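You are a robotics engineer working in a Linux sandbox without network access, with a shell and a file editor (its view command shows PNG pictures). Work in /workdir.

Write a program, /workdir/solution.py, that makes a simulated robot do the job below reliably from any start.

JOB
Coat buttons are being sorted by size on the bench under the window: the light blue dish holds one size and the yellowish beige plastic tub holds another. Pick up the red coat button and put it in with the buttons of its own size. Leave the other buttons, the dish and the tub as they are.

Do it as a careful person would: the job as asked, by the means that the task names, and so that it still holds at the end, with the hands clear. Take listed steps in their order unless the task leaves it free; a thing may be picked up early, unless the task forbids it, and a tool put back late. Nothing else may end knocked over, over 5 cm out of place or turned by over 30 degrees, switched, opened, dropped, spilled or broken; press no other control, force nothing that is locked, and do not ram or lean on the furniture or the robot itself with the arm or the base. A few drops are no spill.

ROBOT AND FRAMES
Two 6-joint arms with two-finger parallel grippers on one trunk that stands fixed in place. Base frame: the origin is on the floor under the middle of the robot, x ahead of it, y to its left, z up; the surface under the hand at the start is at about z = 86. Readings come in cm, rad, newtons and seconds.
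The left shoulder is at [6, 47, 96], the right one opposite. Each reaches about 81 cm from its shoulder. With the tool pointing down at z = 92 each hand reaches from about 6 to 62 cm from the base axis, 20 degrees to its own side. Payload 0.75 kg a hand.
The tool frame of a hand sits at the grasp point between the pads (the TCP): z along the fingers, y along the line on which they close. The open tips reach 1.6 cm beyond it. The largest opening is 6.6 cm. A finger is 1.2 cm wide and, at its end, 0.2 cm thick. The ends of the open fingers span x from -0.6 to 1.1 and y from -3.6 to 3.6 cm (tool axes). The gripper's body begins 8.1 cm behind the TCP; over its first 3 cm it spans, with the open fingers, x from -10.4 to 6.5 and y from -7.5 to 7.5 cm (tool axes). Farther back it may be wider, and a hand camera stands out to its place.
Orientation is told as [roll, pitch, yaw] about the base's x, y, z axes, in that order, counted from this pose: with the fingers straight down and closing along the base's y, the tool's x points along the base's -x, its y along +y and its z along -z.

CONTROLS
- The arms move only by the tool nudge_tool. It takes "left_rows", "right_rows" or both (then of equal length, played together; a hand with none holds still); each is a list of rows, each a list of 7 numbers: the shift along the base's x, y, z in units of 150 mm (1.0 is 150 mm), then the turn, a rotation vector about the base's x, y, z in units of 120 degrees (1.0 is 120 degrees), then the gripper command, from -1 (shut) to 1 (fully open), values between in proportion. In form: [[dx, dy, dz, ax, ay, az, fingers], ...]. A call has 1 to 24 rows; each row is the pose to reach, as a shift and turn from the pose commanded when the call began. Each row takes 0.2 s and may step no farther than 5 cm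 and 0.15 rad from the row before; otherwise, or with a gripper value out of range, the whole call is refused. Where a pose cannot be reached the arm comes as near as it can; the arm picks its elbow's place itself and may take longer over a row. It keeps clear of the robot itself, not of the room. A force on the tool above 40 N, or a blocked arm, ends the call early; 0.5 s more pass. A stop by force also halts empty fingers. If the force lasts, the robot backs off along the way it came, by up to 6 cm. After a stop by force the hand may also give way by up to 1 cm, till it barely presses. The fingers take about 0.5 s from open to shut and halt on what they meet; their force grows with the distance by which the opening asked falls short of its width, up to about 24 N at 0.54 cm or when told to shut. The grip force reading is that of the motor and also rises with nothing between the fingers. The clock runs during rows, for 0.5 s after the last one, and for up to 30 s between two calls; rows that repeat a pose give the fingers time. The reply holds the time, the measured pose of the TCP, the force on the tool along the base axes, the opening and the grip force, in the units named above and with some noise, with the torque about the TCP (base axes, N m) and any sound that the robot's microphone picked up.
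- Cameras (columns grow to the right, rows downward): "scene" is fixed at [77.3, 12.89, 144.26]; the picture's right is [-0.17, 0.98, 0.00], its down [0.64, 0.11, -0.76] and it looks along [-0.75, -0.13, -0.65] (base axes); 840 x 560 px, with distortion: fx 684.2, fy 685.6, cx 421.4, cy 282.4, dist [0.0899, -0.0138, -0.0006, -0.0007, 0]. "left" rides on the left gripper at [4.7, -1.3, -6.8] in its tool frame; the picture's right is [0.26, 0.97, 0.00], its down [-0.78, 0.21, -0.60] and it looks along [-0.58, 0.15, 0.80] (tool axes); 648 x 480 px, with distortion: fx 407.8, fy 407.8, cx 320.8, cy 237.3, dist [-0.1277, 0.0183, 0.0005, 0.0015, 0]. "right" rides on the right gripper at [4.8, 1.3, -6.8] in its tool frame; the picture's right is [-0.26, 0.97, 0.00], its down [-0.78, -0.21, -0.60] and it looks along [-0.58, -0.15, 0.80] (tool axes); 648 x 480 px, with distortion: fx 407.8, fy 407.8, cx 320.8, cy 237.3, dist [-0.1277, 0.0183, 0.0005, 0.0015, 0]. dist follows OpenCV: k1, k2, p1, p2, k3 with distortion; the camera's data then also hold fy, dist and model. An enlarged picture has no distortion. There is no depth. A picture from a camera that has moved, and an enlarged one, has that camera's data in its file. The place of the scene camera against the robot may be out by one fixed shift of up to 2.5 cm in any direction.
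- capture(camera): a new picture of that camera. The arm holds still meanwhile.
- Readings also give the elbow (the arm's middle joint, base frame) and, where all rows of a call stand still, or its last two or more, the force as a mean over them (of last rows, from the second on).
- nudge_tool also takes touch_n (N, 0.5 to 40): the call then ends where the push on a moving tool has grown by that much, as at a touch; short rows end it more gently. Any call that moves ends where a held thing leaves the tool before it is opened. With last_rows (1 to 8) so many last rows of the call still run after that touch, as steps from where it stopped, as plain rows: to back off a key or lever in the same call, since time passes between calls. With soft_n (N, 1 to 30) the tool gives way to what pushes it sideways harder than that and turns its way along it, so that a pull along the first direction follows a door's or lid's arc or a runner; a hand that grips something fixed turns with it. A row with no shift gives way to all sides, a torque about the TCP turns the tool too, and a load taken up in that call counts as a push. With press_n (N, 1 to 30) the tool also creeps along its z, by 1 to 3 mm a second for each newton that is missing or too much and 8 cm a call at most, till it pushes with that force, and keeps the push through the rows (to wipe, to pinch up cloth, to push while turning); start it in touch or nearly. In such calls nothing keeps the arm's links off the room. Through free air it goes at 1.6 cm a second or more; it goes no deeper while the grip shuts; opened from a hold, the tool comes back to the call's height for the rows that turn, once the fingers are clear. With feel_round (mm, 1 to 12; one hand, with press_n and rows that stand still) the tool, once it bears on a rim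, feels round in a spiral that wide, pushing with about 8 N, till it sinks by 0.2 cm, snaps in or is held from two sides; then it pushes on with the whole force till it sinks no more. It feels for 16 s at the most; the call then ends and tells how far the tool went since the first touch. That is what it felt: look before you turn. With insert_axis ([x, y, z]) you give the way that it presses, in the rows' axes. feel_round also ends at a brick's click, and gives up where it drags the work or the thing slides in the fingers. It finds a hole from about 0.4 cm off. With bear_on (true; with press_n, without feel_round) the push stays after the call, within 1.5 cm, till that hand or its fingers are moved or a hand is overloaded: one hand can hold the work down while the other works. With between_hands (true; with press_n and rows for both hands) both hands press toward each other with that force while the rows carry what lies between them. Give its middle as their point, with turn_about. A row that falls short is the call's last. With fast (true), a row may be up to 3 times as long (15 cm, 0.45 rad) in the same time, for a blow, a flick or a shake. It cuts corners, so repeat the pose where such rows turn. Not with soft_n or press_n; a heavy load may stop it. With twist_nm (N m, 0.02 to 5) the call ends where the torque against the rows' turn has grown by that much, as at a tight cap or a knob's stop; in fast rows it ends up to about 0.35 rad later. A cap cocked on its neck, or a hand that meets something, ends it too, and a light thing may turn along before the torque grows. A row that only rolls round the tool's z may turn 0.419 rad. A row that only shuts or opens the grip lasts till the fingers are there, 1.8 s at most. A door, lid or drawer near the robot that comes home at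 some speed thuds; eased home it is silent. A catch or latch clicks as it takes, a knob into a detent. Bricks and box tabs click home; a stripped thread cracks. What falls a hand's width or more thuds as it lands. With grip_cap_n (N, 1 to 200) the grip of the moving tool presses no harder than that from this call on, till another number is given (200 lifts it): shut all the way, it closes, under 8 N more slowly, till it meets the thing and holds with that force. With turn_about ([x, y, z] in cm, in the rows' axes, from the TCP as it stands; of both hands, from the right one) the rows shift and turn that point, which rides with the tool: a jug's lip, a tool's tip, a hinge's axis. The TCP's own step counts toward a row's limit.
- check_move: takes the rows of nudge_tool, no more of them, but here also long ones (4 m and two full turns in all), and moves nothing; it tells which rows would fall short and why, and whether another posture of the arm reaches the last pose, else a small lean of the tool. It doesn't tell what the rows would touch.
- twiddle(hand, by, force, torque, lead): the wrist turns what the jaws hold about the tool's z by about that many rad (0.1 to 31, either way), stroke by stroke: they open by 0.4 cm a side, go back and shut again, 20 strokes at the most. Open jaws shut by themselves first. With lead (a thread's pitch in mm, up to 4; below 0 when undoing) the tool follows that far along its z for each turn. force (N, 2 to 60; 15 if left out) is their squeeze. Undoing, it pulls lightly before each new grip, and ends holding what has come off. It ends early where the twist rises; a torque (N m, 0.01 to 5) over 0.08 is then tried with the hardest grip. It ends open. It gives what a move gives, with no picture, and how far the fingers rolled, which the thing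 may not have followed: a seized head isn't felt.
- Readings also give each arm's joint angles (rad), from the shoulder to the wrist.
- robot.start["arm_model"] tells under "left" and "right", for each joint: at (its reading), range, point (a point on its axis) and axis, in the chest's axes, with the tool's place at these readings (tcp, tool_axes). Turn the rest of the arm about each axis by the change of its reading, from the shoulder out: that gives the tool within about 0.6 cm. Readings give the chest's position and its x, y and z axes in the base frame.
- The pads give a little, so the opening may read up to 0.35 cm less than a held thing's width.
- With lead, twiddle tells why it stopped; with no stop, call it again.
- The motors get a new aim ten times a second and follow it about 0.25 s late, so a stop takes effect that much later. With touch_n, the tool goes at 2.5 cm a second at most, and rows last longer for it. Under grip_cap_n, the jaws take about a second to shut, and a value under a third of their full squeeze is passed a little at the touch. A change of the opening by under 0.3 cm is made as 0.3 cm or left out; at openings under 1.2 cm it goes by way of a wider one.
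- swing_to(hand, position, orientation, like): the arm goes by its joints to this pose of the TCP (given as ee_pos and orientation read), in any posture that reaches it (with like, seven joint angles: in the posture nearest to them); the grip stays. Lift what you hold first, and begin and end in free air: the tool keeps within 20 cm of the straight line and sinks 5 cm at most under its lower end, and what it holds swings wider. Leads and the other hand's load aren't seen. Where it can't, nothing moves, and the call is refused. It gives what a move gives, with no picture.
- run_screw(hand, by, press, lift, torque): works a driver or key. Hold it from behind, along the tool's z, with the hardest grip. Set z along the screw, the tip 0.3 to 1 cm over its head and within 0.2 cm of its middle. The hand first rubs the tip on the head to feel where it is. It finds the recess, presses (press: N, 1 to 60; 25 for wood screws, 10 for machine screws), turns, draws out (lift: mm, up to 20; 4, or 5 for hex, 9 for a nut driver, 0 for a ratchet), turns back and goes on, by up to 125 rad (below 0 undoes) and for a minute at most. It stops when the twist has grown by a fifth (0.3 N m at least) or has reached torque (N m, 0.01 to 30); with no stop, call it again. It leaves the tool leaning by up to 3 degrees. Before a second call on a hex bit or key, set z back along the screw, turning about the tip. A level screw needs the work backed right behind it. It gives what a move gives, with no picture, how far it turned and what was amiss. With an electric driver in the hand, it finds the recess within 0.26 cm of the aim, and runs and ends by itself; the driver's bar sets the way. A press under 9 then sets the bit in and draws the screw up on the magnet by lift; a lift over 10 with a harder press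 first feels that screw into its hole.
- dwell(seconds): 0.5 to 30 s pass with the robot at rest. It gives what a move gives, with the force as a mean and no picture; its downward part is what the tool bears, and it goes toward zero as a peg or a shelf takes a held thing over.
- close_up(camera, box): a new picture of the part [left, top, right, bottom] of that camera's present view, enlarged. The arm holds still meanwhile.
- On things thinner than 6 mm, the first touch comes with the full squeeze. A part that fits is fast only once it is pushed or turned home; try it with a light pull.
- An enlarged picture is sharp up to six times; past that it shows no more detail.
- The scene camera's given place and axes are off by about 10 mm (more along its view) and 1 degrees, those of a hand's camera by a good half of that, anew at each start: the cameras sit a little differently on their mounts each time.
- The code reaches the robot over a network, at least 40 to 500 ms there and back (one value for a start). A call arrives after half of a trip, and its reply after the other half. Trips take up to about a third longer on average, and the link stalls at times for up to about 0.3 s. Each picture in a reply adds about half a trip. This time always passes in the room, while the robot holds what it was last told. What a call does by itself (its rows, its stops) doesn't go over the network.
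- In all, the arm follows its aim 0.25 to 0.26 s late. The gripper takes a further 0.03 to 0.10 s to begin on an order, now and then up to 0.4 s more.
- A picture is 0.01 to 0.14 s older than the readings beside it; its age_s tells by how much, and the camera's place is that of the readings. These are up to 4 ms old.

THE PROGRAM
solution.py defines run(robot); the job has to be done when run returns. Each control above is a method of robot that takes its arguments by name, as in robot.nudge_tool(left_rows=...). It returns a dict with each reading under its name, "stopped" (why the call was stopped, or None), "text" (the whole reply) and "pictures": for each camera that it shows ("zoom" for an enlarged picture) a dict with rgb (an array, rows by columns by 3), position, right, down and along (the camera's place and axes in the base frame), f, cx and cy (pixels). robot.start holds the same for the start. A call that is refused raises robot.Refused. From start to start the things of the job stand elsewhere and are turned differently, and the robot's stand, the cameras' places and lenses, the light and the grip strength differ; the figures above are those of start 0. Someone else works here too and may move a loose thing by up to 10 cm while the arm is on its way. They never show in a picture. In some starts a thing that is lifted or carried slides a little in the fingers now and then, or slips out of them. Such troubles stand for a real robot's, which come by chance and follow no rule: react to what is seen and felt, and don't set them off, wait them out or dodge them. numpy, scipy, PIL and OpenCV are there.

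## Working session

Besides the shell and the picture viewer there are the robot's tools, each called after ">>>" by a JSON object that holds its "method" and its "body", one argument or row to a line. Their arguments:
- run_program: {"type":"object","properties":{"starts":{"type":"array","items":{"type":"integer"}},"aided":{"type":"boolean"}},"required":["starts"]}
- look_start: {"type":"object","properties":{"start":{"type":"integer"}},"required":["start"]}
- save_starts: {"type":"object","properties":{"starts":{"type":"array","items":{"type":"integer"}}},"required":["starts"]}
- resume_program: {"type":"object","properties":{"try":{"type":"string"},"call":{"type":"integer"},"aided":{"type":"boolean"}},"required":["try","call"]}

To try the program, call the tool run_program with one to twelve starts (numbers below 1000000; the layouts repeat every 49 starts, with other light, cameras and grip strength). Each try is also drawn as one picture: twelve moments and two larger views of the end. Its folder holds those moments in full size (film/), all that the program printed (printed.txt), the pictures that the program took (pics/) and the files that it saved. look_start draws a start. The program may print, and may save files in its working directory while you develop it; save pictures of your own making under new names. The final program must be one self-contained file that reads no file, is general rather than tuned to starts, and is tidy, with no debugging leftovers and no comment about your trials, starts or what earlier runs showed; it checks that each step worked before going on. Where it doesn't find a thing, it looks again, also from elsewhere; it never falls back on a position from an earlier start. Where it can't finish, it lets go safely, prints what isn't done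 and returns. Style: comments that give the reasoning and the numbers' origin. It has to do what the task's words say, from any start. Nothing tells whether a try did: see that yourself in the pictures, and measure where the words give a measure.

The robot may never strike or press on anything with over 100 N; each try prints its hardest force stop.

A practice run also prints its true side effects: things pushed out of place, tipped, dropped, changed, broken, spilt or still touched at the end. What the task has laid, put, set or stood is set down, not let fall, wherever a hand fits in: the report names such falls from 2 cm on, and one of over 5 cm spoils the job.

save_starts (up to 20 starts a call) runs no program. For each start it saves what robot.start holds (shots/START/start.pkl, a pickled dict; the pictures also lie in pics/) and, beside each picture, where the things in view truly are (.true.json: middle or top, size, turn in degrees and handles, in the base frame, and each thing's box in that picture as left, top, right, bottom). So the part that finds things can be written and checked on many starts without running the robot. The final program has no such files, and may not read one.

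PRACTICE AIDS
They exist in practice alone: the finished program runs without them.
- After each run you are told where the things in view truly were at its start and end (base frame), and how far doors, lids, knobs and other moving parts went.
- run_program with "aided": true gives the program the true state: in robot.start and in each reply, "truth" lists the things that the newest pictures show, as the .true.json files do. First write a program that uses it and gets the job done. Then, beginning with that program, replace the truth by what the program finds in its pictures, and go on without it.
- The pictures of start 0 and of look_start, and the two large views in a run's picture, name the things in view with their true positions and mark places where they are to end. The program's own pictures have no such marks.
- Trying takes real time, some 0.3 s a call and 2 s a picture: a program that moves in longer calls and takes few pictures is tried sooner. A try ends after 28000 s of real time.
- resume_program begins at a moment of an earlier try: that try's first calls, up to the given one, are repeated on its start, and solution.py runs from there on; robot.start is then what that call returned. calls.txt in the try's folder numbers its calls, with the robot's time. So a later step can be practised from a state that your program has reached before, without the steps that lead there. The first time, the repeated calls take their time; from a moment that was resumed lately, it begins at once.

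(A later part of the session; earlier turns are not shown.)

```bash
cd /workdir; cat src/d_world.py
```

```text
# ---------------------------------------------------------------------------------------------
# What is known

class World:
    """Where the things are and how the arms err, kept as one Kalman filter over all pictures."""

    # The spread of each unknown before it is seen.
    # An arm: its six joints' offsets (together the stated 2 to 6 degrees, most of it in the wrist), then
    # turn and shift of its camera on the mount (stated: a good half of 1 degree and 1 cm).
    ARM = [0.015] * 3 + [0.04] * 3 + [0.005] * 3 + [0.5] * 3
    SPREAD = {"left": ARM, "right": ARM,
              "wobble": [0.007] * 3 + [0.2] * 3 + [0.05],       # turn, shift, opening: new in each picture
              "dish": [10, 10, 1], "tub": [10, 10, 1],          # x, y, yaw
              "red": [10, 10], "size": [0.5]}                   # x, y; the red button's diameter

    def __init__(self):
        ends = np.cumsum([len(spread) for spread in self.SPREAD.values()])
        self.slot = {name: slice(end - len(spread), end) for (name, spread), end in zip(self.SPREAD.items(), ends)}
        self.state = np.zeros(ends[-1])
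        self.cov = np.diag(np.concatenate(list(self.SPREAD.values())) ** 2)
        self.known = set()
        self.leeway = 1.0       # the room that a plan likes to leave between the hand and a tray
        self.glimpses = {}      # share and place of a thing that has shown too little of itself to be fitted
        self.others = {name: [] for name in TRAYS}      # each tray's buttons: x, y in its axes, diameter
        self.bare = np.zeros(PLAN.shape[:2])            # the pictures' votes for bare bench, less those against
        self.front = np.zeros(len(PLAN))                # their votes for each row of PLAN as its front edge

    def __getitem__(self, name):
        return self.state[self.slot[name]]

    def forgetting(self, name, value):
        """State and covariance with all that was learnt about one unknown replaced by a guess."""
        state, cov, slot = self.state.copy(), self.cov.copy(), self.slot[name]
        state[slot], cov[slot], cov[:, slot] = value, 0, 0
        cov[slot, slot] = np.diag(np.square(self.SPREAD[name]))
        return state, cov

    def tool(self, arm, state=None):
        """Where the TCP truly is, and the true tool axes."""
        state = self.state if state is None else state
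        tcp, axes = arm.chain(arm.q + state[self.slot[arm.hand]][:6])[2:]
        wobble = state[self.slot["wobble"]]
        return tcp + wobble[3:6], turn(wobble[:3]) @ axes

    def posture(self, arm, tcp, axes):
        """The readings at which the tool truly has this pose."""
        wobble = self["wobble"]
        return arm.solve(tcp - wobble[3:6], turn(-wobble[:3]) @ axes) - self[arm.hand][:6]

    def scene(self, arm, name, state):
        """The camera's true pose, and a thing's convex parts."""
        tcp, axes = self.tool(arm, state)
        error = state[self.slot[arm.hand]]
        pose = tcp + axes @ (arm.mount[0] + error[9:]), axes @ turn(error[6:9]) @ arm.mount[1]
        if name == "fingers":
            width = arm.width + state[self.slot["wobble"]][6]
            return pose, [finger_shape(width, side) @ axes.T + tcp for side in (-1, 1)]
        if name == "red":
            disc = prism(circle(state[self.slot["size"]][0] / 2), THICK)
            return pose, [disc + [*state[self.slot["red"]], self.level(state[self.slot["red"]])]]
        return pose, [placed(tray_shape(name), state[self.slot[name]])]

    def fit(self, view, arm, name, reach, guess=None, moved=False):
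        """Snap a thing's outline to the edges within `reach` px, and learn from it if it fits.

        The outline starts at `guess`, if given. With `moved`, the thing's earlier place is forgotten.
        """
        prior, cov = self.forgetting(name, guess) if moved else (self.state, self.cov)
        state, firmness = prior.copy(), np.linalg.inv(cov)
        if guess is not None:
            state[self.slot[name]] = guess
        steps = 1e-3 * np.sqrt(np.diag(cov))
        # An edge is good to 1.5 px. The tub's colour is so near the bench's that whole sides may slip.
        blur, trust = (4.0, 0.25) if name == "tub" else (1.5, 1.0)
        if name != "fingers":       # from close by, it shows that the shapes are only good to 0.8 mm
            blur = max(blur, 0.08 * view.focus[0] / (view.pose[0][2] - BENCH))
        for reach in np.round(np.geomspace(reach, 2 * blur, 6)):
            pose, parts = self.scene(arm, name, state)
            matches, visible = [], 0
            for part in parts:
                mixes, normals = view.outline(part, pose)
                edges, found, seen = view.edges(name, view.project(mixes @ part, pose), normals, reach)
                if name == "fingers":       # the outline's far end is where the model ends, not the finger
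                    seen &= mixes[:, :4].sum(axis=1) > 0.1
                if name == "tub":           # its foot fades into its shadow
                    seen &= mixes @ part[:, 2] > BENCH + 2.5
                visible += seen.sum()
                matches.append([array[found & seen] for array in (mixes, edges, normals)])

            def misses(trial):
                pose, parts = self.scene(arm, name, trial)
                return np.concatenate([((view.project(mixes @ part, pose) - edges) * normals).sum(axis=1)
                                       for part, (mixes, edges, normals) in zip(parts, matches)])

            miss = misses(state)
            if len(miss) < 16:
                return False
            slopes = np.array([misses(state + step) - miss for step in np.diag(steps)]).T / steps
            change = np.zeros(len(state))
            for _ in range(4):
                weights = trust / (max(blur, reach / 4) ** 2 + 3 * (miss + slopes @ change) ** 2)   # Cauchy
                total = firmness + slopes.T @ (slopes * weights[:, None])
                change = np.linalg.solve(total, firmness @ (prior - state) - slopes.T @ (weights * miss))
            state += change
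        share = (abs(misses(state)) < blur).sum() / visible
        surprise = (state - prior) @ firmness @ (state - prior)
        self.report = name, visible, share, surprise
        # A picture fixes about seven numbers, so chance gives a surprise over 30 once in 10000 times.
        if share < 0.75 or surprise > 30:
            return False
        self.state, self.cov = state, np.linalg.inv(total)
        self.glimpses.pop(name, None)
        view.fitted.add(name)
        view.pose = self.scene(arm, name, state)[0]
        return True

    def learn(self, view, arm):
        """Fit all that a picture from this arm's camera shows."""
        self.state, self.cov = self.forgetting("wobble", 0)
        self.fit_fingers(view, arm)
        view.pose = self.scene(arm, "fingers", self.state)[0]
        tcp, axes = self.tool(arm)
        in_hand = [finger_shape(arm.width, side, 7.0) @ axes.T + tcp for side in (-1, 1)]
        if arm.holding:
            in_hand.append(prism(circle(self["size"][0] / 2 + 0.5), THICK) + tcp + axes @ TIP)
        view.hidden = view.cover(in_hand, 8)
        # The readings may be out by 1.2 cm at the fingertips and by 4 degrees farther off.
        reach = max(1.2 / (view.pose[0][2] - BENCH), 0.07) * view.focus[0]
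        for name in [*TRAYS] + ["red"] * (not arm.holding):
            if name not in self.known or not self.fit(view, arm, name, reach):
                self.find_anew(view, arm, name)
        for name in view.fitted & set(TRAYS):
            self.note_buttons(view, name)
        if view.fitted - {"fingers"}:
            self.survey(view, arm)

    def note_buttons(self, view, tray):
        """Add the buttons that a picture shows in a tray: glare or a finger may hide one in any of them."""
        pose, others = self[tray], self.others[tray]
        for middle, diameter, _ in view.buttons_in(tray, pose):
            if "red" in view.fitted and np.linalg.norm(middle - self["red"]) < 1:
                continue
            seen = np.r_[(middle - pose[:2]) @ about(2, pose[2])[:2, :2], diameter]
            same = [other for other in others if np.linalg.norm(other[:2] - seen[:2]) < diameter / 2]
            if same:
                same[0] += (seen - same[0]) / 3
            else:
                others.append(seen)

    def survey(self, view, arm):
        """Let a picture vote on where the bench is bare, and on where its front edge runs."""
        things = self.known - set(HANDS)
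        low = view.cover([self.scene(arm, name, self.state)[1][0] for name in things], 12)
        for name in {"dish", "red"} - things:
            low |= ndimage.binary_dilation(view.mask[name], iterations=6)
        pixels = view.project(PLAN + UP * (BENCH + 0.5))
        # Widening all else by 2 px keeps thin legs on the plan. Older votes fade, so that a thing that
        # has been moved comes to show where it is now.
        bare = ndimage.binary_erosion(view.wood | low, iterations=2, border_value=1)
        votes = view.pick(np.where(bare, 1, -1), pixels, 0)
        self.bare += votes - 0.2 * abs(votes) * self.bare
        # The floor is of wood too. Level with a thing there is bench, and it goes on to the first edge.
        start = int((max(self[name][0] for name in things) - PLAN[0, 0, 0]) / CELL)
        calm = view.pick(view.calm() & ~low, pixels, np.nan)[start::-1]
        ends = (calm > 0.5).argmin(axis=0)
        seen = (ends > 0) & np.isfinite(calm[ends, np.arange(len(ends))])
        np.add.at(self.front, start - ends[seen], 1)

    def fit_fingers(self, view, arm):
        # The camera may sit 1.5 cm off on its mount, which is 60 px at the fingertips.
        if self.fit(view, arm, "fingers", 10 if arm.hand in self.known else 60):
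            self.known.add(arm.hand)

    def find_anew(self, view, arm, name):
        """Search the whole picture for a thing that hasn't been seen yet, or may have been moved."""
        if name == "red":
            guess, size, share = next(iter(view.red_discs()), (None, None, 0))
            if share and name not in self.known:
                self.state, self.cov = self.forgetting("size", size)
        else:
            guess, share = view.find_tray(name)
        note("      anew", name, guess, share)
        tries = [False, True] if name in self.known else [True]
        # A third of a tray holds two sides or more, which fix its pose; a tenth is worth a second look.
        if share > 0.35 and any(self.fit(view, arm, name, 28, guess, moved) for moved in tries):
            self.known.add(name)
        elif share > self.glimpses.get(name, [0.1])[0]:
            self.glimpses[name] = share, guess[:2]

    def beyond(self, name, points):
        """How far these points lie outside a tray's outline, in plan; below 0 within it."""
        pose = self[name]
        over = abs((points[..., :2] - pose[:2]) @ about(2, pose[2])[:2, :2]) - np.divide(TRAYS[name][:2], 2)
        return np.linalg.norm(np.maximum(over, 0), axis=-1) + np.minimum(over.max(axis=-1), 0)

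    def tray_at(self, point):
        return next((name for name in TRAYS if name in self.known and self.beyond(name, point) < 0), None)

    def level(self, point):
        """The height of what a button would lie on at this place."""
        return BENCH + (FLOOR if self.tray_at(point) else 0)

    def low_room(self, points, may_enter):
        """The distance from these points to the nearest tray; if they may enter it, to its walls and buttons."""
        room = np.full(points.shape[:-1], np.inf)
        above = points[..., 2] - BENCH
        for name in self.known & set(TRAYS):
            aside = self.beyond(name, points)
            if may_enter:
                aside = abs(aside + WALL / 2) - WALL / 2
            room = np.minimum(room, np.hypot(np.maximum(aside, 0), np.maximum(above - TRAYS[name][2], 0)))
            for x, y, diameter in self.others[name]:
                aside = np.linalg.norm((points - placed([x, y, 0], self[name]))[..., :2], axis=-1) - diameter / 2
                room = np.minimum(room, np.hypot(np.maximum(aside, 0), np.maximum(above - FLOOR - THICK, 0)))
        return room

    def on_bench(self):
        """The cells of PLAN behind the bench's front edge: the row with most votes before the nearest thing."""
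        nearest = min(self[name][0] for name in self.known - set(HANDS)) if self.known - set(HANDS) else 99
        votes = ndimage.uniform_filter1d(self.front, 3) * (PLAN[:, 0, 0] < nearest)
        return PLAN[..., 0] > (PLAN[votes.argmax(), 0, 0] + 1 if votes.max() > 3 else nearest)

    def tall(self):
        """The cells of PLAN on which something else stands; how high it is, the pictures don't tell."""
        return ndimage.binary_opening((self.bare < 0) & self.on_bench() & (self.tray_room(PLAN) > 2), np.ones((2, 2)))

    def tray_room(self, points):
        rooms = [self.beyond(name, points) for name in self.known & set(TRAYS)]
        return np.min(rooms + [np.full(points.shape[:-1], 99.0)], axis=0)


def distance_to(cells, points):
    """The distance in plan from points to the nearest of these cells of PLAN."""
    field = ndimage.distance_transform_edt(~cells) * CELL if cells.any() else np.full(cells.shape, 99.0)
    index = np.moveaxis((points[..., :2] - PLAN[0, 0, :2]) / CELL, -1, 0)
    return ndimage.map_coordinates(field, index, order=1, mode="nearest")
```

```bash
cd /workdir; cat src/f_job.py
```

```text
# ---------------------------------------------------------------------------------------------
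# The job

class Job:
    # Points to look at in a search: views about 40 cm wide that tile the bench, from the middle outward.
    SEARCH = [(48, -12), (64, -10), (46, 8), (32, -12), (62, 10), (58, -32), (38, -32), (30, 10)]

    def __init__(self, robot):
        self.robot, self.world = robot, World()
        self.arms = {hand: Arm(robot, hand) for hand in HANDS}
        self.arm = self.arms["right"]       # the one at work
        self.taken = None                   # the stance in which it took the button
        for hand, arm in self.arms.items():
            self.world.fit_fingers(View(robot.start["pictures"][hand]), arm)

    @property
    def other(self):
        return next(arm for arm in self.arms.values() if arm is not self.arm)

    # Moving

    def stance(self):
        tcp, axes = self.world.tool(self.arm)
        return np.r_[tcp + axes @ TIP, np.arctan2(axes[1, 0], axes[0, 0]), np.arcsin(axes[2, 0])]

    def posture(self, stance):
        return self.world.posture(self.arm, *tool_pose(stance))

    def go(self, stance, within=0.5, step=2.5):
        """Move the fingertips in a straight line, slowly if they hold the button."""
        now = self.stance()
        count = int(np.linalg.norm(stance[:3] - now[:3]) / 5) + 1
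        path = self.posture(np.linspace(now, stance, count + 1)[1:])
        self.arm.follow(list(path), min(step, 1.25) if self.arm.holding else step)
        self.arm.settle(path[-1], within)

    def rise(self, height=HOVER, within=1.5):
        """Lift the fingertips to this height above the bench, if they are lower."""
        if self.stance()[2] < BENCH + 1.5:
            self.arm.dip(-2.2)
        now = self.stance()
        if now[2] < BENCH + height - within:
            self.go(raised(now, BENCH + height - now[2]), within)

    def travel(self, stance):
        """Swing by the joints to a stance well above the bench."""
        self.rise(TRAVEL - BENCH - 6)       # the rest of the height is gained on the way
        if self.arm.turned_out:
            self.fold(self.arm)
        now, q = self.arm.q, self.posture(stance)
        path = [q]
        if abs(q[5] - now[5]) > 1:
            # A long spin sweeps the housing round, so it is done first, with the arm drawn in as at the start.
            tucked = np.r_[now[0], min(now[1], 0.3), max(now[2], self.arm.BENT), now[3:]]
            path = [tucked, np.r_[tucked[:5], q[5]], q]
        self.arm.follow(path)
        self.arm.settle(q, 1.5)

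    def fold(self, arm):
        """Lift a hand a little and fold its arm away, over the robot's own stand."""
        tcp, axes = arm.chain(arm.q)[2:]
        folded = np.array([-1.75 * arm.side, -0.3, 1.7, 0, 1.75, arm.q[5]])
        way = [arm.solve(tcp + [-1.5, 0, 3], axes)]
        if arm.turned_out:
            # It has to swing past whatever stands ahead of its shoulder. With the hand drawn in to 12 cm,
            # the housing, 10.4 cm long, stays short of the bench.
            way = [np.array([waist, -0.75, 2.0, 0, 1.9, arm.q[5]]) for waist in (arm.q[0], -1.2 * arm.side)]
        if abs(arm.q - folded).max() > 0.3:
            arm.follow([*way, folded])
            arm.settle(folded, 3.0)

    def touch(self, level, near):
        """Lower the fingertips onto what is under them, and tell how far above this level that is.

        The force readings are mostly friction, so the touch is told by the hand no longer following:
        three steps left undone press with about 7 N. Unless it has followed before and the level is
        `near`, that may still be the shoulder sticking, and three more are tried.
        """
        heights = [self.stance()[2] - level]
        for _ in range(18):
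            self.arm.dip(0.2)
            heights.append(self.stance()[2] - level)
            note("touch", [0.0, 0.0, heights[-1]])
            steps = 3 if heights[-1] < min(near, heights[0] - 0.15) else 6
            if len(heights) > steps and heights[-1 - steps] - heights[-1] < 0.12:
                return heights[-1]
        raise Setback("the fingertips met nothing")

    # Looking

    def look(self):
        view = View(self.robot.capture(camera=self.arm.hand)["pictures"][self.arm.hand])
        self.world.learn(view, self.arm)
        note("look", sorted(view.fitted), self.stance(), self.world["red"], self.world["size"])
        return view

    def look_at(self, point):
        """A picture of this point from above, or from where the hand is if it can't get there."""
        stance = plan_view(self.world, self.arm, point)
        if stance is not None:
            self.travel(stance)
        return self.look()

    def views_of(self, name):
        """Pictures from right above a thing, wherever it is now: each from elsewhere, while more are wanted."""
        world, search = self.world, iter(self.SEARCH)
        misses = 0 if name in world.known else 2
        for shift in [(0, 0), (-4, 3), (4, -3)] * 5:
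            if misses < 2:
                point = world[name][:2] + shift
            elif name in world.glimpses:
                point = world.glimpses.pop(name)[1]
            elif (point := next(search, None)) is None:
                return
            view = self.look_at(point)
            misses = 0 if name in view.fitted else misses + 1
            if misses == 0 and np.linalg.norm(world[name][:2] - point) < 7:
                yield view

    def find(self, name):
        view = next(self.views_of(name), None)
        if view is None:
            raise Impasse(f"the {'red button' if name == 'red' else name} is nowhere to be seen")
        return view

    def choose_tray(self):
        """Measure all the buttons, and name the tray that holds the red one's size."""
        for tray in TRAYS:
            any(self.world.others[tray] for _ in self.views_of(tray))
        discs = next(filter(None, (view.red_discs() for view in self.views_of("red"))), None)
        if not discs:
            raise Impasse("the red button is nowhere to be seen")
        size = discs[0][1]
        sizes = {tray: np.median(found, axis=0)[2]
                 for tray, found in self.world.others.items() if found}
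        print(f"The red button is {size:.1f} cm across;", ", ".join(f"{d:.1f} cm in the {t}" for t, d in sizes.items()))
        misfit = {tray: abs(np.log(diameter / size)) for tray, diameter in sizes.items()}
        tray = min(misfit, key=misfit.get, default=None)
        # A pixel is 3 % of a button. With one tray unseen, the other has to match by itself.
        if tray is None or misfit[tray] > (0.15 if len(misfit) == 2 else 0.07):
            raise Impasse("no buttons of the red one's size were found")
        return tray

    # Handling

    def choose_grasp(self, tray):
        """Put to work the arm that does best, and give the stance in which it is to take the button."""
        for _ in range(3):
            arm, stance = plan_job(self.world, self.arm, self.other, tray)
            if arm is None:
                break
            if arm is self.arm:
                note("pick", arm.hand, stance)
                return stance
            self.fold(self.arm)
            self.arm = arm
            # Its errors are learnt from the tray's outline, seen in the middle and then at the side.
            self.look_at(self.world[tray][:2])
            self.find("red")
        raise Setback(f"neither hand can take the red button to the {tray}")

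    def pick(self, stance):
        world, arm = self.world, self.arm

        def aim_anew(allowance=0):
            before = world["red"].copy()
            if "red" not in self.look().fitted or np.linalg.norm(world["red"] - before) > 1.5:
                raise Setback("the red button is no longer where it was")
            stance[:2] = world["red"] + allowance

        self.travel(raised(stance, HOVER))
        aim_anew()
        arm.set_grip(world["size"][0] + PLAY)
        self.go(raised(stance, 5.0))
        aim_anew()
        drift = np.zeros(2)     # to allow for: how the fingertips wander as they touch down
        for _ in range(4):
            self.go(raised(stance, 1.5), within=0.3)
            aim_anew(drift)
            self.go(raised(stance, 0.6), within=0.12, step=0.5)
            height = self.touch(stance[2], near=0.3)
            aim_anew()
            miss = (stance - self.stance())[:2]
            ahead, left = miss @ about(2, stance[3])[:2, :2]
            note("offset", ahead, left, height)
            # The pads' low corners span 1 cm at the rim's height, and the rim has to meet them in the middle.
            # The height is known to 0.3 cm.
            if -0.2 < ahead < 0.35 and abs(left) < PLAY / 2 - 0.15 and height < 0.55:
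                break
            drift += miss / 2
        else:
            raise Setback("the fingertips did not come down beside the button")
        self.taken = stance
        arm.set_grip(0)
        note("grip", arm.width)
        # The pads give by up to 0.35 cm.
        if not -0.55 < arm.width - world["size"][0] < 0.4:
            raise Setback("the fingers missed the button")

    def carry(self, stance):
        """Take the button to above this stance, no higher than the rims on the way call for."""
        world, way = self.world, np.linspace(self.stance(), stance, 20)
        rims = [TRAYS[name][2] for name in world.known & set(TRAYS) if world.beyond(name, way).min() < 6]
        # The arm may sag by a centimetre. The button tilts as the hand's lean changes, which lowers its edge.
        tilt = abs(way[:, 4] - self.taken[4]).max()
        height = max(rims, default=1.0) + 1.2 + world["size"][0] / 2 * np.sin(tilt)
        self.rise(height, within=0.3)
        self.go(raised(stance, BENCH + height - stance[2]), within=0.8)

    def deliver(self, tray):
        """Carry the button to the tray, or within the other arm's reach, and lay it down."""
        world = self.world
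        for _ in range(3):
            stance, cost = plan_delivery(world, self.arm, self.other, tray, self.stance())
            note("lay", stance, cost)
            if not np.isfinite(cost):
                raise Setback(f"there is no way into the {tray}")
            before = world[tray].copy()
            self.carry(stance)
            if tray not in self.look().fitted and world.tray_at(stance):
                raise Setback(f"the {tray} is no longer where it was")
            # A turn of 0.2 rad moves the tray's buttons as far as a shift of 1 cm.
            if np.linalg.norm((world[tray] - before) * [1, 1, 5]) < 1.0:
                stance[:2] += (world[tray] - before)[:2]
                return self.lay(stance)
        raise Setback(f"the {tray} does not stay where it was seen")

    def lay(self, stance):
        """Lower the button till it lies, or as far as the hand fits in, and only then let it go."""
        level = self.world.level(stance)
        self.go(raised(stance, max(level + 0.7 - stance[2], 0)), within=0.25, step=0.8)
        if stance[2] < level + 0.1:
            self.touch(level, near=0.5)
        if self.stance()[2] > level + 1.7:      # the height is known to 0.3 cm, and 2 cm would be a fall
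            raise Setback("the hand came down on something")
        self.world["red"][:] = self.stance()[:2]
        self.arm.set_grip(self.arm.width + RELEASE)

    def back_off(self):
        """Put the button back where it was taken from, if it is held, and draw the open hand back.

        Looking round is left to an empty hand: from that height, a button that slipped could be lost.
        """
        now = self.stance()
        if self.arm.holding and now[2] > self.world.level(now) + THICK:
            self.carry(self.taken)
            self.lay(self.taken)
        elif self.arm.grip == 0:        # shut on the button where it lies, or on nothing
            self.arm.set_grip(self.arm.width + RELEASE)
        self.rise()
        if self.arm.grip < OPEN:
            self.arm.set_grip(OPEN)

    def run(self):
        tray = None
        for _ in range(10):
            try:
                self.back_off()
                self.fold(self.other)
                if tray is None:
                    tray = self.choose_tray()
                elif tray not in self.find("red").fitted:
                    self.find(tray)
                if self.world.tray_at(self.world["red"]) == tray:
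                    return print(f"The red button lies in the {tray}.")
                self.pick(self.choose_grasp(tray))
                self.deliver(tray)
            except Setback as setback:
                print(f"Trying again: {setback}.")
                self.world.leeway += 0.25       # so that a tight plan that has failed is not simply repeated
        raise Impasse("too many attempts failed")


def run(robot):
    job = Job(robot)
    try:
        job.run()
    except (Impasse, Setback, robot.Refused) as reason:
        print(f"Not done: the red button is not with its own size, as {reason}.")
        try:
            job.back_off()
        except (Setback, robot.Refused) as reason:
            print(f"The hand could not draw back: {reason}.")
```

```bash
cd /workdir; cat src/b_arm.py src/e_plan.py
```

```text
# ---------------------------------------------------------------------------------------------
# The arms

class Arm:
    """One arm. Postures are six angles: waist, shoulder, elbow, forearm roll, wrist, spin.

    The left arm's angles are mirrored, so that the same formulas serve both arms.
    """

    # Tool axes in a frame whose x runs along the fingers.
    TOOL = about(1, -np.pi / 2) @ np.diag([-1.0, 1.0, -1.0])
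    # Half of each joint's dead band: friction holds a joint till its aim is this far ahead. Only
    # shoulder and elbow need it taken up; the light wrist joints would chatter.
    SLACK = np.array([1.0, 19.0, 5.0, 0.0, 0.0, 0.0]) * 1e-3
    STRAIGHT = 0.42     # least elbow angle: 13 degrees short of straight costs only 0.4 cm of reach
    # A straighter elbow levers up the joints' friction, which can then pass for a force of 40 N.
    BENT = 1.0

    def __init__(self, robot, hand):
        self.robot, self.hand = robot, hand
        model = robot.start["arm_model"][hand]
        self.side = -np.sign(model["axis"][0][2])       # +1 for the arm on the left
        self.signs = np.array([-self.side, 1, 1, -self.side, 1, -self.side])
        point = np.array(model["point"])
        upper = point[3] - point[1]
        self.shoulder = point[1] + robot.start["chest position"]
        self.lengths = [np.linalg.norm(v) for v in (upper, point[5] - point[3], model["tcp"] - point[5])]
        # The upper arm is cranked: it leans out, toward the wrist, by more than the shoulder reads.
        self.crank = np.arctan2(upper[:2] @ unit((point[5] - point[1])[:2]), upper[2]) - model["at"][1]
        self.low, self.high = np.delete(model["range"], 2, axis=0).T + [[0.1], [-0.1]]
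        self.low[2] = self.STRAIGHT + 0.06
        self.read(robot.start)
        self.aim = self.q.copy()        # the posture last commanded
        self.wound = np.zeros(6)        # where each joint stands within its dead band
        self.grip = OPEN
        self.stops = 0                  # calls in a row that were cut short
        place, axes = camera_pose(robot.start["pictures"][hand])
        tcp, tool = self.chain(self.q)[2:]
        self.mount = (place - tcp) @ tool, tool.T @ axes        # the camera in tool axes

    def read(self, reply):
        self.q = np.delete(reply[self.hand + "_joint angles"], 2) * self.signs
        self.width = reply[self.hand + "_width"]

    @property
    def holding(self):
        """Told to shut, but kept apart by more than any slack in the fingers."""
        return self.grip == 0 and self.width > 1.0

    @property
    def turned_out(self):
        """Pointing away from the robot's middle, as it may at the start."""
        return self.q[0] * self.side > 0.2

    def chain(self, q):
        """Elbow, wrist, TCP and tool axes of one posture or of an array of them."""
        waist, shoulder, elbow, roll, wrist, spin = np.moveaxis(q, -1, 0)
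        upper = about(2, waist) @ about(1, shoulder + self.crank - np.pi / 2)
        fore = about(2, waist) @ about(1, shoulder + elbow - np.pi / 2)
        axes = fore @ about(0, roll) @ about(1, wrist) @ about(0, spin) @ self.TOOL
        at_elbow = self.shoulder + self.lengths[0] * upper[..., 0]
        at_wrist = at_elbow + self.lengths[1] * fore[..., 0]
        return at_elbow, at_wrist, at_wrist + self.lengths[2] * axes[..., 2], axes

    def solve(self, tcp, axes):
        """The elbow-up posture for a pose, or for arrays of them. Out of reach, it falls short."""
        a, b, c = self.lengths
        x, y, z = np.moveaxis(tcp - c * axes[..., 2] - self.shoulder, -1, 0)
        bend = np.arccos(np.clip((x * x + y * y + z * z - a * a - b * b) / (2 * a * b), -1, 1))
        bend = np.maximum(bend, self.STRAIGHT - self.crank)
        rise = np.arctan2(z, np.hypot(x, y)) + np.arctan2(b * np.sin(bend), a + b * np.cos(bend))
        waist = np.arctan2(y, x)
        rest = np.swapaxes(about(2, waist) @ about(1, bend - rise), -1, -2) @ axes @ self.TOOL.T
        return np.stack([waist, np.pi / 2 - rise - self.crank, bend + self.crank,
                         np.arctan2(rest[..., 1, 0], -rest[..., 2, 0]),
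                         np.arccos(np.clip(rest[..., 0, 0], -1, 1)),
                         np.arctan2(rest[..., 0, 1], rest[..., 0, 2])], axis=-1)

    def allows(self, q):
        """Within the joints' ranges, and clear of the straight wrist where roll and spin flip over."""
        return np.all((q > self.low) & (q < self.high), axis=-1) & (q[..., 4] > 0.3) & (abs(q[..., 3]) < 1.4)

    def nudge(self, shifts, turns):
        rows = np.c_[shifts / 15, np.degrees(turns) / 120, np.full(len(shifts), 2 * self.grip / OPEN - 1)]
        reply = self.robot.nudge_tool(**{self.hand + "_rows": rows.tolist()}, grip_cap_n=SQUEEZE)
        self.read(reply)
        return reply

    def play(self, aims):
        """Command these postures, a row each. False if the move was cut short, but may be taken up again."""
        tcp, axes = self.chain(np.array(aims))[2:]
        from_tcp, from_axes = self.chain(self.aim)[2:]
        before, held = self.q, self.holding
        reply = self.nudge(tcp - from_tcp, Rotation.from_matrix(axes @ from_axes.T).as_rotvec())
        self.wound = np.clip(self.wound + (aims[-1] - self.aim) - (self.q - before), -self.SLACK, self.SLACK)
        self.aim = aims[-1]
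        fault = reply["stopped"]
        if "out of reach" in reply["text"]:
            # The call has ended there, with the aim at full stretch. 0.6 cm less bends the elbow by 0.3 rad.
            fault = fault or "at the end of its reach"
            self.nudge(np.outer([0.6, 0.6], unit(self.shoulder - self.chain(self.q)[1])), np.zeros((2, 3)))
        self.stops = self.stops + 1 if fault else 0
        if fault:
            note("STOP", self.q, fault)
            self.aim, self.wound = self.q.copy(), np.zeros(6)       # the next move counts from where it stands
        if held and (not self.holding or "left the tool" in (fault or "")):
            self.grip = max(self.width, PLAY)
            raise Setback("the button has slipped from between the fingers")
        if self.stops > (3 if self.q[2] < self.BENT else 0):
            raise Setback(f"the {self.hand} arm was {fault}")
        return not fault

    def follow(self, path, step=3.0):
        """Go through these postures, at most `step` cm a row."""
        # Sag and friction make the aim lead the joints. Keeping that lead corrects what the last move
        # missed; 0.15 rad is twice the most that they ever need.
        lead = np.clip(self.aim - self.q, -0.15, 0.15)
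        wound, aims = self.wound, [self.aim]
        for before, q in zip([self.q, *path], path):
            # A joint that turns back gets its dead band taken up, short of the far edge by 30 % in
            # case its friction is less.
            way = np.sign(q - before) * (abs(q - before) > 0.002)
            take_up = way * np.maximum(0.7 * self.SLACK - way * wound, 0)
            lead, wound = lead + take_up, wound + take_up
            aim = q + lead
            aim[2] = max(aim[2], self.STRAIGHT - 0.08)      # past straight, corrections would run away
            aims += self.split(aims[-1], aim, step)
        aims = aims[1:] + aims[-1:]     # the last row twice, to come to rest
        # 20 rows a call keep its turn, which counts from the call's start, under half a turn.
        for first in range(0, len(aims), 20):
            if not self.play(aims[first:first + 20]):
                break

    def split(self, start, end, step):
        """Rows from one posture to another within `step` cm and 0.12 rad each (0.15 is the limit)."""
        for count in itertools.count(2):     # a single row would jerk, and the wrist overshoot
            rows = np.linspace(start, end, count + 1)
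            tcp, axes = self.chain(rows)[2:]
            turns = Rotation.from_matrix(axes[1:] @ np.swapaxes(axes[:-1], 1, 2)).magnitude()
            if (np.linalg.norm(np.diff(tcp, axis=0), axis=1).max() <= step and turns.max() <= 0.12
                    and abs(end - start).max() <= 0.2 * count):
                return list(rows[1:])

    def settle(self, q, within):
        """Correct toward a posture till the readings are within so many cm, and 1 degree."""
        tcp, axes = self.chain(q)[2:]
        undone = 0      # corrections that the hand doesn't follow pile up as a push, of about 12 N a cm
        for corrections in itertools.count():
            now_tcp, now_axes = self.chain(self.q)[2:]
            off, askew = np.linalg.norm(tcp - now_tcp), np.linalg.norm(axes - now_axes) / np.sqrt(2)
            if off < within and askew < np.radians(1) or corrections == 6 or undone > 1.2:
                break
            self.follow([q])
            undone = undone + off if np.linalg.norm(self.chain(self.q)[2] - now_tcp) < off / 4 else 0
        # Friction may leave a little over, which the next picture shows; more means that something holds it.
        if off > within + 1.5 or askew > np.radians(6):
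            raise Setback("the hand did not get where it was sent")

    def dip(self, depth):
        """Lower the hand by the shoulder alone. Several joints don't set off together, and would scrape."""
        reach = np.linalg.norm((self.chain(self.q)[2] - self.shoulder)[:2])
        self.follow([self.q + [0, depth / reach, 0, 0, 0, 0]], step=0.8)

    def set_grip(self, width):
        """Open or shut to this width. Eight rows give the fingers their delay, and a second to move."""
        self.grip = float(np.clip(width, 0, OPEN))
        while not self.play([self.aim] * 8):
            pass        # a stop halts the fingers too


# A stance is (x, y, z, heading, lean): the fingers close level, with their TIP at x, y, z, and lean out
# along the heading with the camera on top. These functions take one stance or an array of them.

def tool_pose(stance):
    axes = about(2, stance[..., 3]) @ about(1, -stance[..., 4]) @ np.diag([1.0, -1.0, -1.0])
    return stance[..., :3] - axes @ TIP, axes


def raised(stance, height):
    """The stance lifted, and drawn back as far as a swing about the shoulder does: this keeps it in reach."""
    z, heading, lean = np.moveaxis(stance[..., 2:], -1, 0)
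    # The wrist is 23 cm behind the tips and, on a stretched arm, 55 cm out from the shoulder at z = 96.
    wrist = z + 23 * np.cos(lean) - 96
    back, none = ((wrist + height) ** 2 - wrist ** 2) / (2 * 55), np.zeros_like(z)
    return stance + np.stack([-back * np.cos(heading), -back * np.sin(heading), none + height, none, none], -1)


# ---------------------------------------------------------------------------------------------
# Choosing stances

# Costs are sums of squares, with 8 degrees more lean as the unit. On that scale a change of arms is
# worth 14 degrees; a second pick-up by the other hand, or a whole turn of the hand, is worth 23.
CHANGE, HANDOVER, WHOLE_TURN = 3.0, 8.0, 8.0


def stances_at(arm, points, leans):
    """All headings and these leans at these points, how little each is liked, and its point's index.

    A heading straight out from the shoulder would put the spin at the end of its range. Turned 0.3 rad
    toward straight ahead, the hand trails back to the bench's front edge, where nothing stands.
    """
    offsets = np.r_[-0.8:-0.1:0.15, 0.2:1.2:0.1]
    index, offset, lean = (grid.ravel() for grid in np.meshgrid(np.arange(len(points)), offsets, leans))
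    out = points[index] - arm.shoulder
    stances = np.c_[points[index], np.arctan2(out[:, 1], out[:, 0]) + arm.side * offset, lean]
    return stances, ((offset - 0.3) / 0.3) ** 2, index


def in_place(stances, shape):
    """A shape in tool axes, as it lies at each of these stances."""
    tcp, axes = tool_pose(stances)
    return tcp[:, None] + shape @ np.swapaxes(axes, 1, 2)


def crowding(world, arm, stances, berth=8.0):
    """A penalty for each stance: for a stretched arm, and for housing or forearm near a tall thing.

    Only a tall thing's foot is on the plan, so the berth allows for what stands out higher up.
    Out of reach, the penalty is infinite.
    """
    q = world.posture(arm, *tool_pose(stances))
    elbow, wrist = arm.chain(q)[:2]
    taken = world.tall()
    # The forearm is about 3 cm thick round its axis.
    room = np.minimum(distance_to(taken, in_place(stances, BODY)).min(axis=1),
                      distance_to(taken, np.linspace(wrist, elbow, 6, axis=1)).min(axis=1) - 3)
    penalty = (np.maximum(berth - room, 0) / 1.5) ** 2 + (np.maximum(arm.BENT - q[:, 2], 0) / 0.3) ** 2
    return np.where(arm.allows(q), penalty, np.inf)


def tightness(world, stances, carrying):
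    """A penalty for each stance that comes too near a tray or its buttons; infinite if it touches anything."""
    opening = world["size"][0] + (RELEASE if carrying else PLAY)
    # Points 0.5 cm apart along the fingers' edges can't pass on both sides of a wall with room to spare.
    fingers = [finger_shape(opening, side, length)[4:] for side in (-1, 1) for length in np.arange(0, 7, 0.5)]
    body, slim = in_place(stances, BODY), in_place(stances, np.vstack(fingers))
    if carrying:
        slim = np.hstack([slim, stances[:, None, :3] + np.c_[circle(world["size"][0] / 2, 8), np.zeros(8)]])
    # The housing needs 0.6 cm more over the bench: 3 degrees of error in the lean lower it so much.
    room = np.hstack([world.low_room(slim, True), world.low_room(body, False), body[..., 2] - BENCH - 0.6]).min(axis=1)
    free = (room > 0.1) & (distance_to(world.tall(), body).min(axis=1) > CELL)
    return np.where(free, (np.maximum(world.leeway - room, 0) / 0.25) ** 2, np.inf)


def plan_view(world, arm, point):
    """A stance at travelling height that shows this point on the bench between the fingertips, or None."""
    # The gap between the open fingers shows 16 cm of bench, so the aim may be a little beside the point.
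    # A far point shows beyond the fingertips, which spares reaching toward the wall.
    nearer = np.outer([8, 12, 16, 20], unit(arm.shoulder[:2] - point))
    aims = np.insert(point + np.vstack([[0, 0], circle(2.5, 6), circle(5.0, 8), nearer]), 2, BENCH, axis=1)
    stances, cost, index = stances_at(arm, aims, np.radians(np.arange(28, 45, 2)))
    cost += (np.linalg.norm(aims[index, :2] - point, axis=1) / 3) ** 2
    sight = tool_pose(stances)[1] @ (TIP + [0.5, 0, 0] - arm.mount[0])
    stances[:, :3] += sight * (TRAVEL - BENCH) / sight[:, 2:]
    # Looking outward, toward the window, brings glare. This high up, only the tallest things are in the way.
    cost += ((stances[:, 4] - np.radians(28)) / np.radians(10)) ** 2 + crowding(world, arm, stances, berth=6.5)
    # Some headings lie at the other end of the spin's range.
    cost += WHOLE_TURN * (abs(world.posture(arm, *tool_pose(stances))[:, 5] - arm.q[5]) > 1.5 * np.pi)
    return stances[cost.argmin()] if np.isfinite(cost.min()) else None


def plan_contact(world, arm, points, dislike, origin=None, end=0):
    """The best stance with the fingertips down at one of these points, and its cost (infinite if none).

    With `origin`, the hand comes carrying the button from that stance. With `end`, the spin has that sign.
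    """
    stances, cost, index = stances_at(arm, points, np.radians(np.arange(16, 49, 2)))
    # The more upright the pads, the more of their edge meets a low rim; only reach calls for more lean.
    cost += dislike[index] + ((stances[:, 4] - np.radians(18)) / np.radians(8)) ** 2
    q = world.posture(arm, *tool_pose(stances))
    if origin is not None:      # the spin's other end is a whole turn of the hand away
        end = world.posture(arm, *tool_pose(origin))[5]
    able = arm.allows(q) & (q[:, 5] * end >= 0)
    order = np.flatnonzero(able)[np.argsort(cost[able])]
    best = stances[0], np.inf
    for first in range(0, len(order), 1000):        # the likeliest first: penalties only add to the cost
        batch, total = stances[order[first:first + 1000]], cost[order[first:first + 1000]]
        if total[0] >= best[1]:
            break
        way = [batch, raised(batch, HOVER)]
        if origin is not None:
            way += [raised(origin + part * (batch - origin), 4.0) for part in (1 / 3, 2 / 3)]
        total += 1.5 * np.max([crowding(world, arm, stage) for stage in way], axis=0)
        total += tightness(world, batch, carrying=origin is not None)
        if total.min() < best[1]:
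            best = batch[total.argmin()], total.min()
    return best


def plan_place(world, arm, tray, origin):
    """Where to lay the button in a tray: on free floor, as near the middle as reach allows.

    At the very end of its reach the leaning hand doesn't fit down past the rim, and stops a little above
    the floor. Laying the button on another is the last resort.
    """
    spots = np.array(list(itertools.product(np.arange(-5, 5.1, 0.5), np.arange(-3, 3.1, 0.5), [0.0, 0.6, 1.2])))
    dislike = (spots[:, :2] ** 2).sum(axis=1) / 4 + 20 * spots[:, 2]
    for x, y, diameter in world.others[tray]:
        dislike += 30 * (np.linalg.norm(spots[:, :2] - [x, y], axis=1) < (diameter + world["size"][0]) / 2 + 0.4)
    return plan_contact(world, arm, placed(spots + UP * FLOOR, world[tray]), dislike, origin)


def plan_set_down(world, arm, taker, origin):
    """Where to lay the button on open bench, in easy reach of the arm that is to take it from there."""
    spots = PLAN[::4, ::4].reshape(-1, 3) + UP * BENCH
    room = np.minimum(distance_to((world.bare <= 0) | ~world.on_bench(), spots), world.tray_room(spots))
    # At 66 cm from its shoulder an arm needs no more than the lean it likes best.
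    dislike = (np.maximum(np.linalg.norm((spots - taker.shoulder)[:, :2], axis=1) - 66, 0) ** 2
               + np.maximum(7 - room, 0) ** 2 + np.linalg.norm(spots - origin[:3], axis=1) / 5)
    dislike[room < 3.5] = np.inf        # the button's radius and the fingers beside it
    best = np.argsort(dislike)[:20]
    return plan_contact(world, arm, spots[best], dislike[best], origin)


def plan_delivery(world, arm, other, tray, origin):
    """Where to lay the button, and the cost: in the tray, or else where the other arm can take it on."""
    direct = plan_place(world, arm, tray, origin)
    if direct[1] < HANDOVER:
        return direct
    stance, cost = plan_set_down(world, arm, other, origin)
    taking, more = plan_contact(world, other, stance[None, :3], np.zeros(1))
    relay = stance, cost + HANDOVER + more + plan_place(world, other, tray, taking)[1]
    return min(direct, relay, key=lambda plan: plan[1])


def plan_job(world, arm, other, tray):
    """Which arm is to pick the button up, and in what stance: the best for that and the delivery together."""
    point = np.array([[*world["red"], world.level(world["red"])]])
    picks = [(taker, helper, *plan_contact(world, taker, point, np.array([extra]), end=end))
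             for taker, helper, extra in [(arm, other, 0.0), (other, arm, CHANGE)] for end in (-1, 1)]
    best, least = (None, None), np.inf
    for taker, helper, stance, cost in sorted(picks, key=lambda pick: pick[3]):
        if cost < least:        # else no delivery can make up for it
            note("   option", taker.hand, stance, cost)
            cost += plan_delivery(world, taker, helper, tray, stance)[1]
            note("   total", cost)
        if cost < least:
            best, least = (taker, stance), cost
    return best
```

```bash
cd /workdir; cat dev/t26.py; echo ------; cat dev/t27.py; echo -----; cat dev/build.sh dev/final.sh dev/logwrap.py; ls runs | tail -20
```

```text
# replay logs with the bench's green brought to a given level; compare with the plain replay
exec(open('dev/off.py').read())
from multiprocessing import Pool
def note(*a): pass
def replay(L,gain,upto=None):
    J=Job(Fake(L[0][2])); W=J.world; F=[]; R=[]; tall=[]
    for i,(name,kw,rep) in enumerate(L):
        if name=='nudge_tool':
            a=J.arms[list(kw)[0][:-5]]; a.read(rep); a.grip=(list(kw.values())[0][-1][6]+1)/2*OPEN
        if name=='capture':
            h=kw['camera']; p=dict(rep['pictures'][h]); p['rgb']=np.clip(p['rgb']*gain,0,255).astype(np.uint8)
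            v=View(p); W.learn(v,J.arms[h]); F.append(v.fitted); J.arm=J.arms[h]
            R.append(np.r_[W['red']-J.stance()[:2],J.stance()[2]]); tall.append(int(W.tall().sum()) if W.known-set(HANDS) else 0)
    return W,F,np.array(R),tall
def one(r):
    cv2.setNumThreads(0)
    L=pickle.load(open(r+'/log.pkl','rb')); T=layout(int(r.split('start')[1])%49)
    p=next(rep['pictures'][kw['camera']]['rgb'] for n,kw,rep in L if n=='capture')
    g=np.percentile(p[:150,200:500,1],50); out=[]; base=None
    for level in LEVELS:
        W,F,R,tall=replay(L,level/g if level else 1.0)
        base=R if base is None else base
        low=base[:,2]<88
        err=lambda n,k:'%.1f'%np.linalg.norm(W[n][:2]-T[k][:2]) if n in W.known and k in T else '-'
        out.append('%3d:'%(level or g)+' '.join(n[0]+str(sum(n in f for f in F)) for n in('fingers','dish','tub','red'))+' e%s/%s'%(err('dish','capsule dish'),err('tub','peg tub'))+' o%d/%d'%tuple(len(W.others[t]) for t in TRAYS)+' T%d'%max(tall)+' d%.2f'%(abs(R-base)[low].max() if low.any() else 0))
    return r[5:]+' n%d | '%len(F)+' | '.join(out)
LEVELS=eval(sys.argv[1])
with Pool(2) as P:
    for s in P.imap(one,sys.argv[2:]): print(s,flush=True)
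------
exec(open('dev/off.py').read())
from multiprocessing import Pool
def note(*a): pass
def one(a):
    cv2.setNumThreads(0); r,level=a
    L=pickle.load(open(r+'/log.pkl','rb')); T=layout(int(r.split('start')[1])%49); t=open(r+'/out.txt').read(); t=t[:re.search('^PRINT The red button is',t,re.M).start()]
    at=int(re.findall(r'call (\d+)',t)[-1])
    p=next(rep['pictures'][kw['camera']]['rgb'] for n,kw,rep in L if n=='capture'); g=np.percentile(p[:150,200:500,1],50)
    J=Job(Fake(L[0][2])); W=J.world
    for i,(name,kw,rep) in enumerate(L[:at+1]):
        if name=='nudge_tool':
            a=J.arms[list(kw)[0][:-5]]; a.read(rep)
        if name=='capture':
            h=kw['camera']; p=dict(rep['pictures'][h]); p['rgb']=np.clip(p['rgb']*(level/g if level else 1.),0,255).astype(np.uint8)
            v=View(p); W.learn(v,J.arms[h])
    d=v.red_discs(); s=d[0][1] if d else np.nan
    return r,level,s,*[np.median(W.others[k],axis=0)[2] if W.others[k] else np.nan for k in TRAYS],plan_img(W,T)
runs=[r for r in sorted(glob.glob('runs/0[12]*_start*')) if r>'runs/017' and not r.startswith(('runs/019','runs/020','runs/021'))]
with Pool(2) as P: R=P.map(one,[(r,l) for l in(0,255) for r in runs])
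for l in(0,255):
    A=np.array([x[2:5] for x in R if x[1]==l]); m=np.log(A[:,1]/A[:,0])
    np.set_printoptions(precision=3); print(l,len(A),'missing',np.isnan(A).sum(0),'red',np.nanpercentile(A[:,0],[0,50,100]),'dish',np.nanpercentile(A[:,1],[0,50,100]),'tub',np.nanpercentile(A[:,2],[0,50,100]),'misfit',np.nanpercentile(m,[0,10,50,90,100]))
S=sorted([x for x in R if x[1]==255],key=lambda x:-(x[5][...,2]>250).sum())[:6]
mont([x[5] for x in S],'dev/m1.png',3,500,[x[0][5:] for x in S])
-----
cd /workdir; cat src/[a-z]_*.py dev/logwrap.py > solution.py; python3 -c "import ast;ast.parse(open('solution.py').read())"
cd /workdir; cat src/[a-z]_*.py | grep -v -E '^\s*note\(|^\s*self\.report = ' > solution.py; python3 -c "import ast;ast.parse(open('solution.py').read())"


# ---- development only: log every call
_run = run
_out = []
def note(*a):
    _out.append(' '.join(np.array2string(np.asarray(x, float), precision=2, suppress_small=True, max_line_width=200) if isinstance(x, (np.ndarray, float)) or (isinstance(x, list) and x and isinstance(x[0], float)) else str(x) for x in a))
_fit = World.fit
def _f(s, v, a, n, *k):
    s.report = None; ok = _fit(s, v, a, n, *k)
    _fits.append(f"{n[:3]}{'+' if ok else '-'}" + ('%d/%.2f/%.0f' % s.report[1:] if s.report else '')); return ok
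_fits = []; World.fit = _f
_learn = World.learn
def _l(s, v, a):
    _fits.clear(); _learn(s, v, a); note('   fits', a.hand, ' '.join(_fits))
World.learn = _l
_print = print
def print(*a):
    _print(*a); note('PRINT', *a)
def run(robot):
    import pickle
    log = [('start', {}, robot.start)]
    class Wrap:
        start = robot.start; Refused = robot.Refused
        def __getattr__(s, name):
            def call(**kw):
                r = getattr(robot, name)(**kw); log.append((name, kw, r))
                if name == 'capture': note('   call', len(log) - 1)
                return r
            return call
    try: _run(Wrap())
    finally:
        pickle.dump(log, open('log.pkl', 'wb')); open('out.txt', 'w').write('\n'.join(_out) + '\n')
023_start158
023_start159
023_start160
023_start161
023_start162
023_start163
027_start158
027_start162
028_start213
028_start216
028_start218
028_start219
028_start220
028_start221
028_start222
028_start224
028_start226
028_start228
028_start274
028_start312
```

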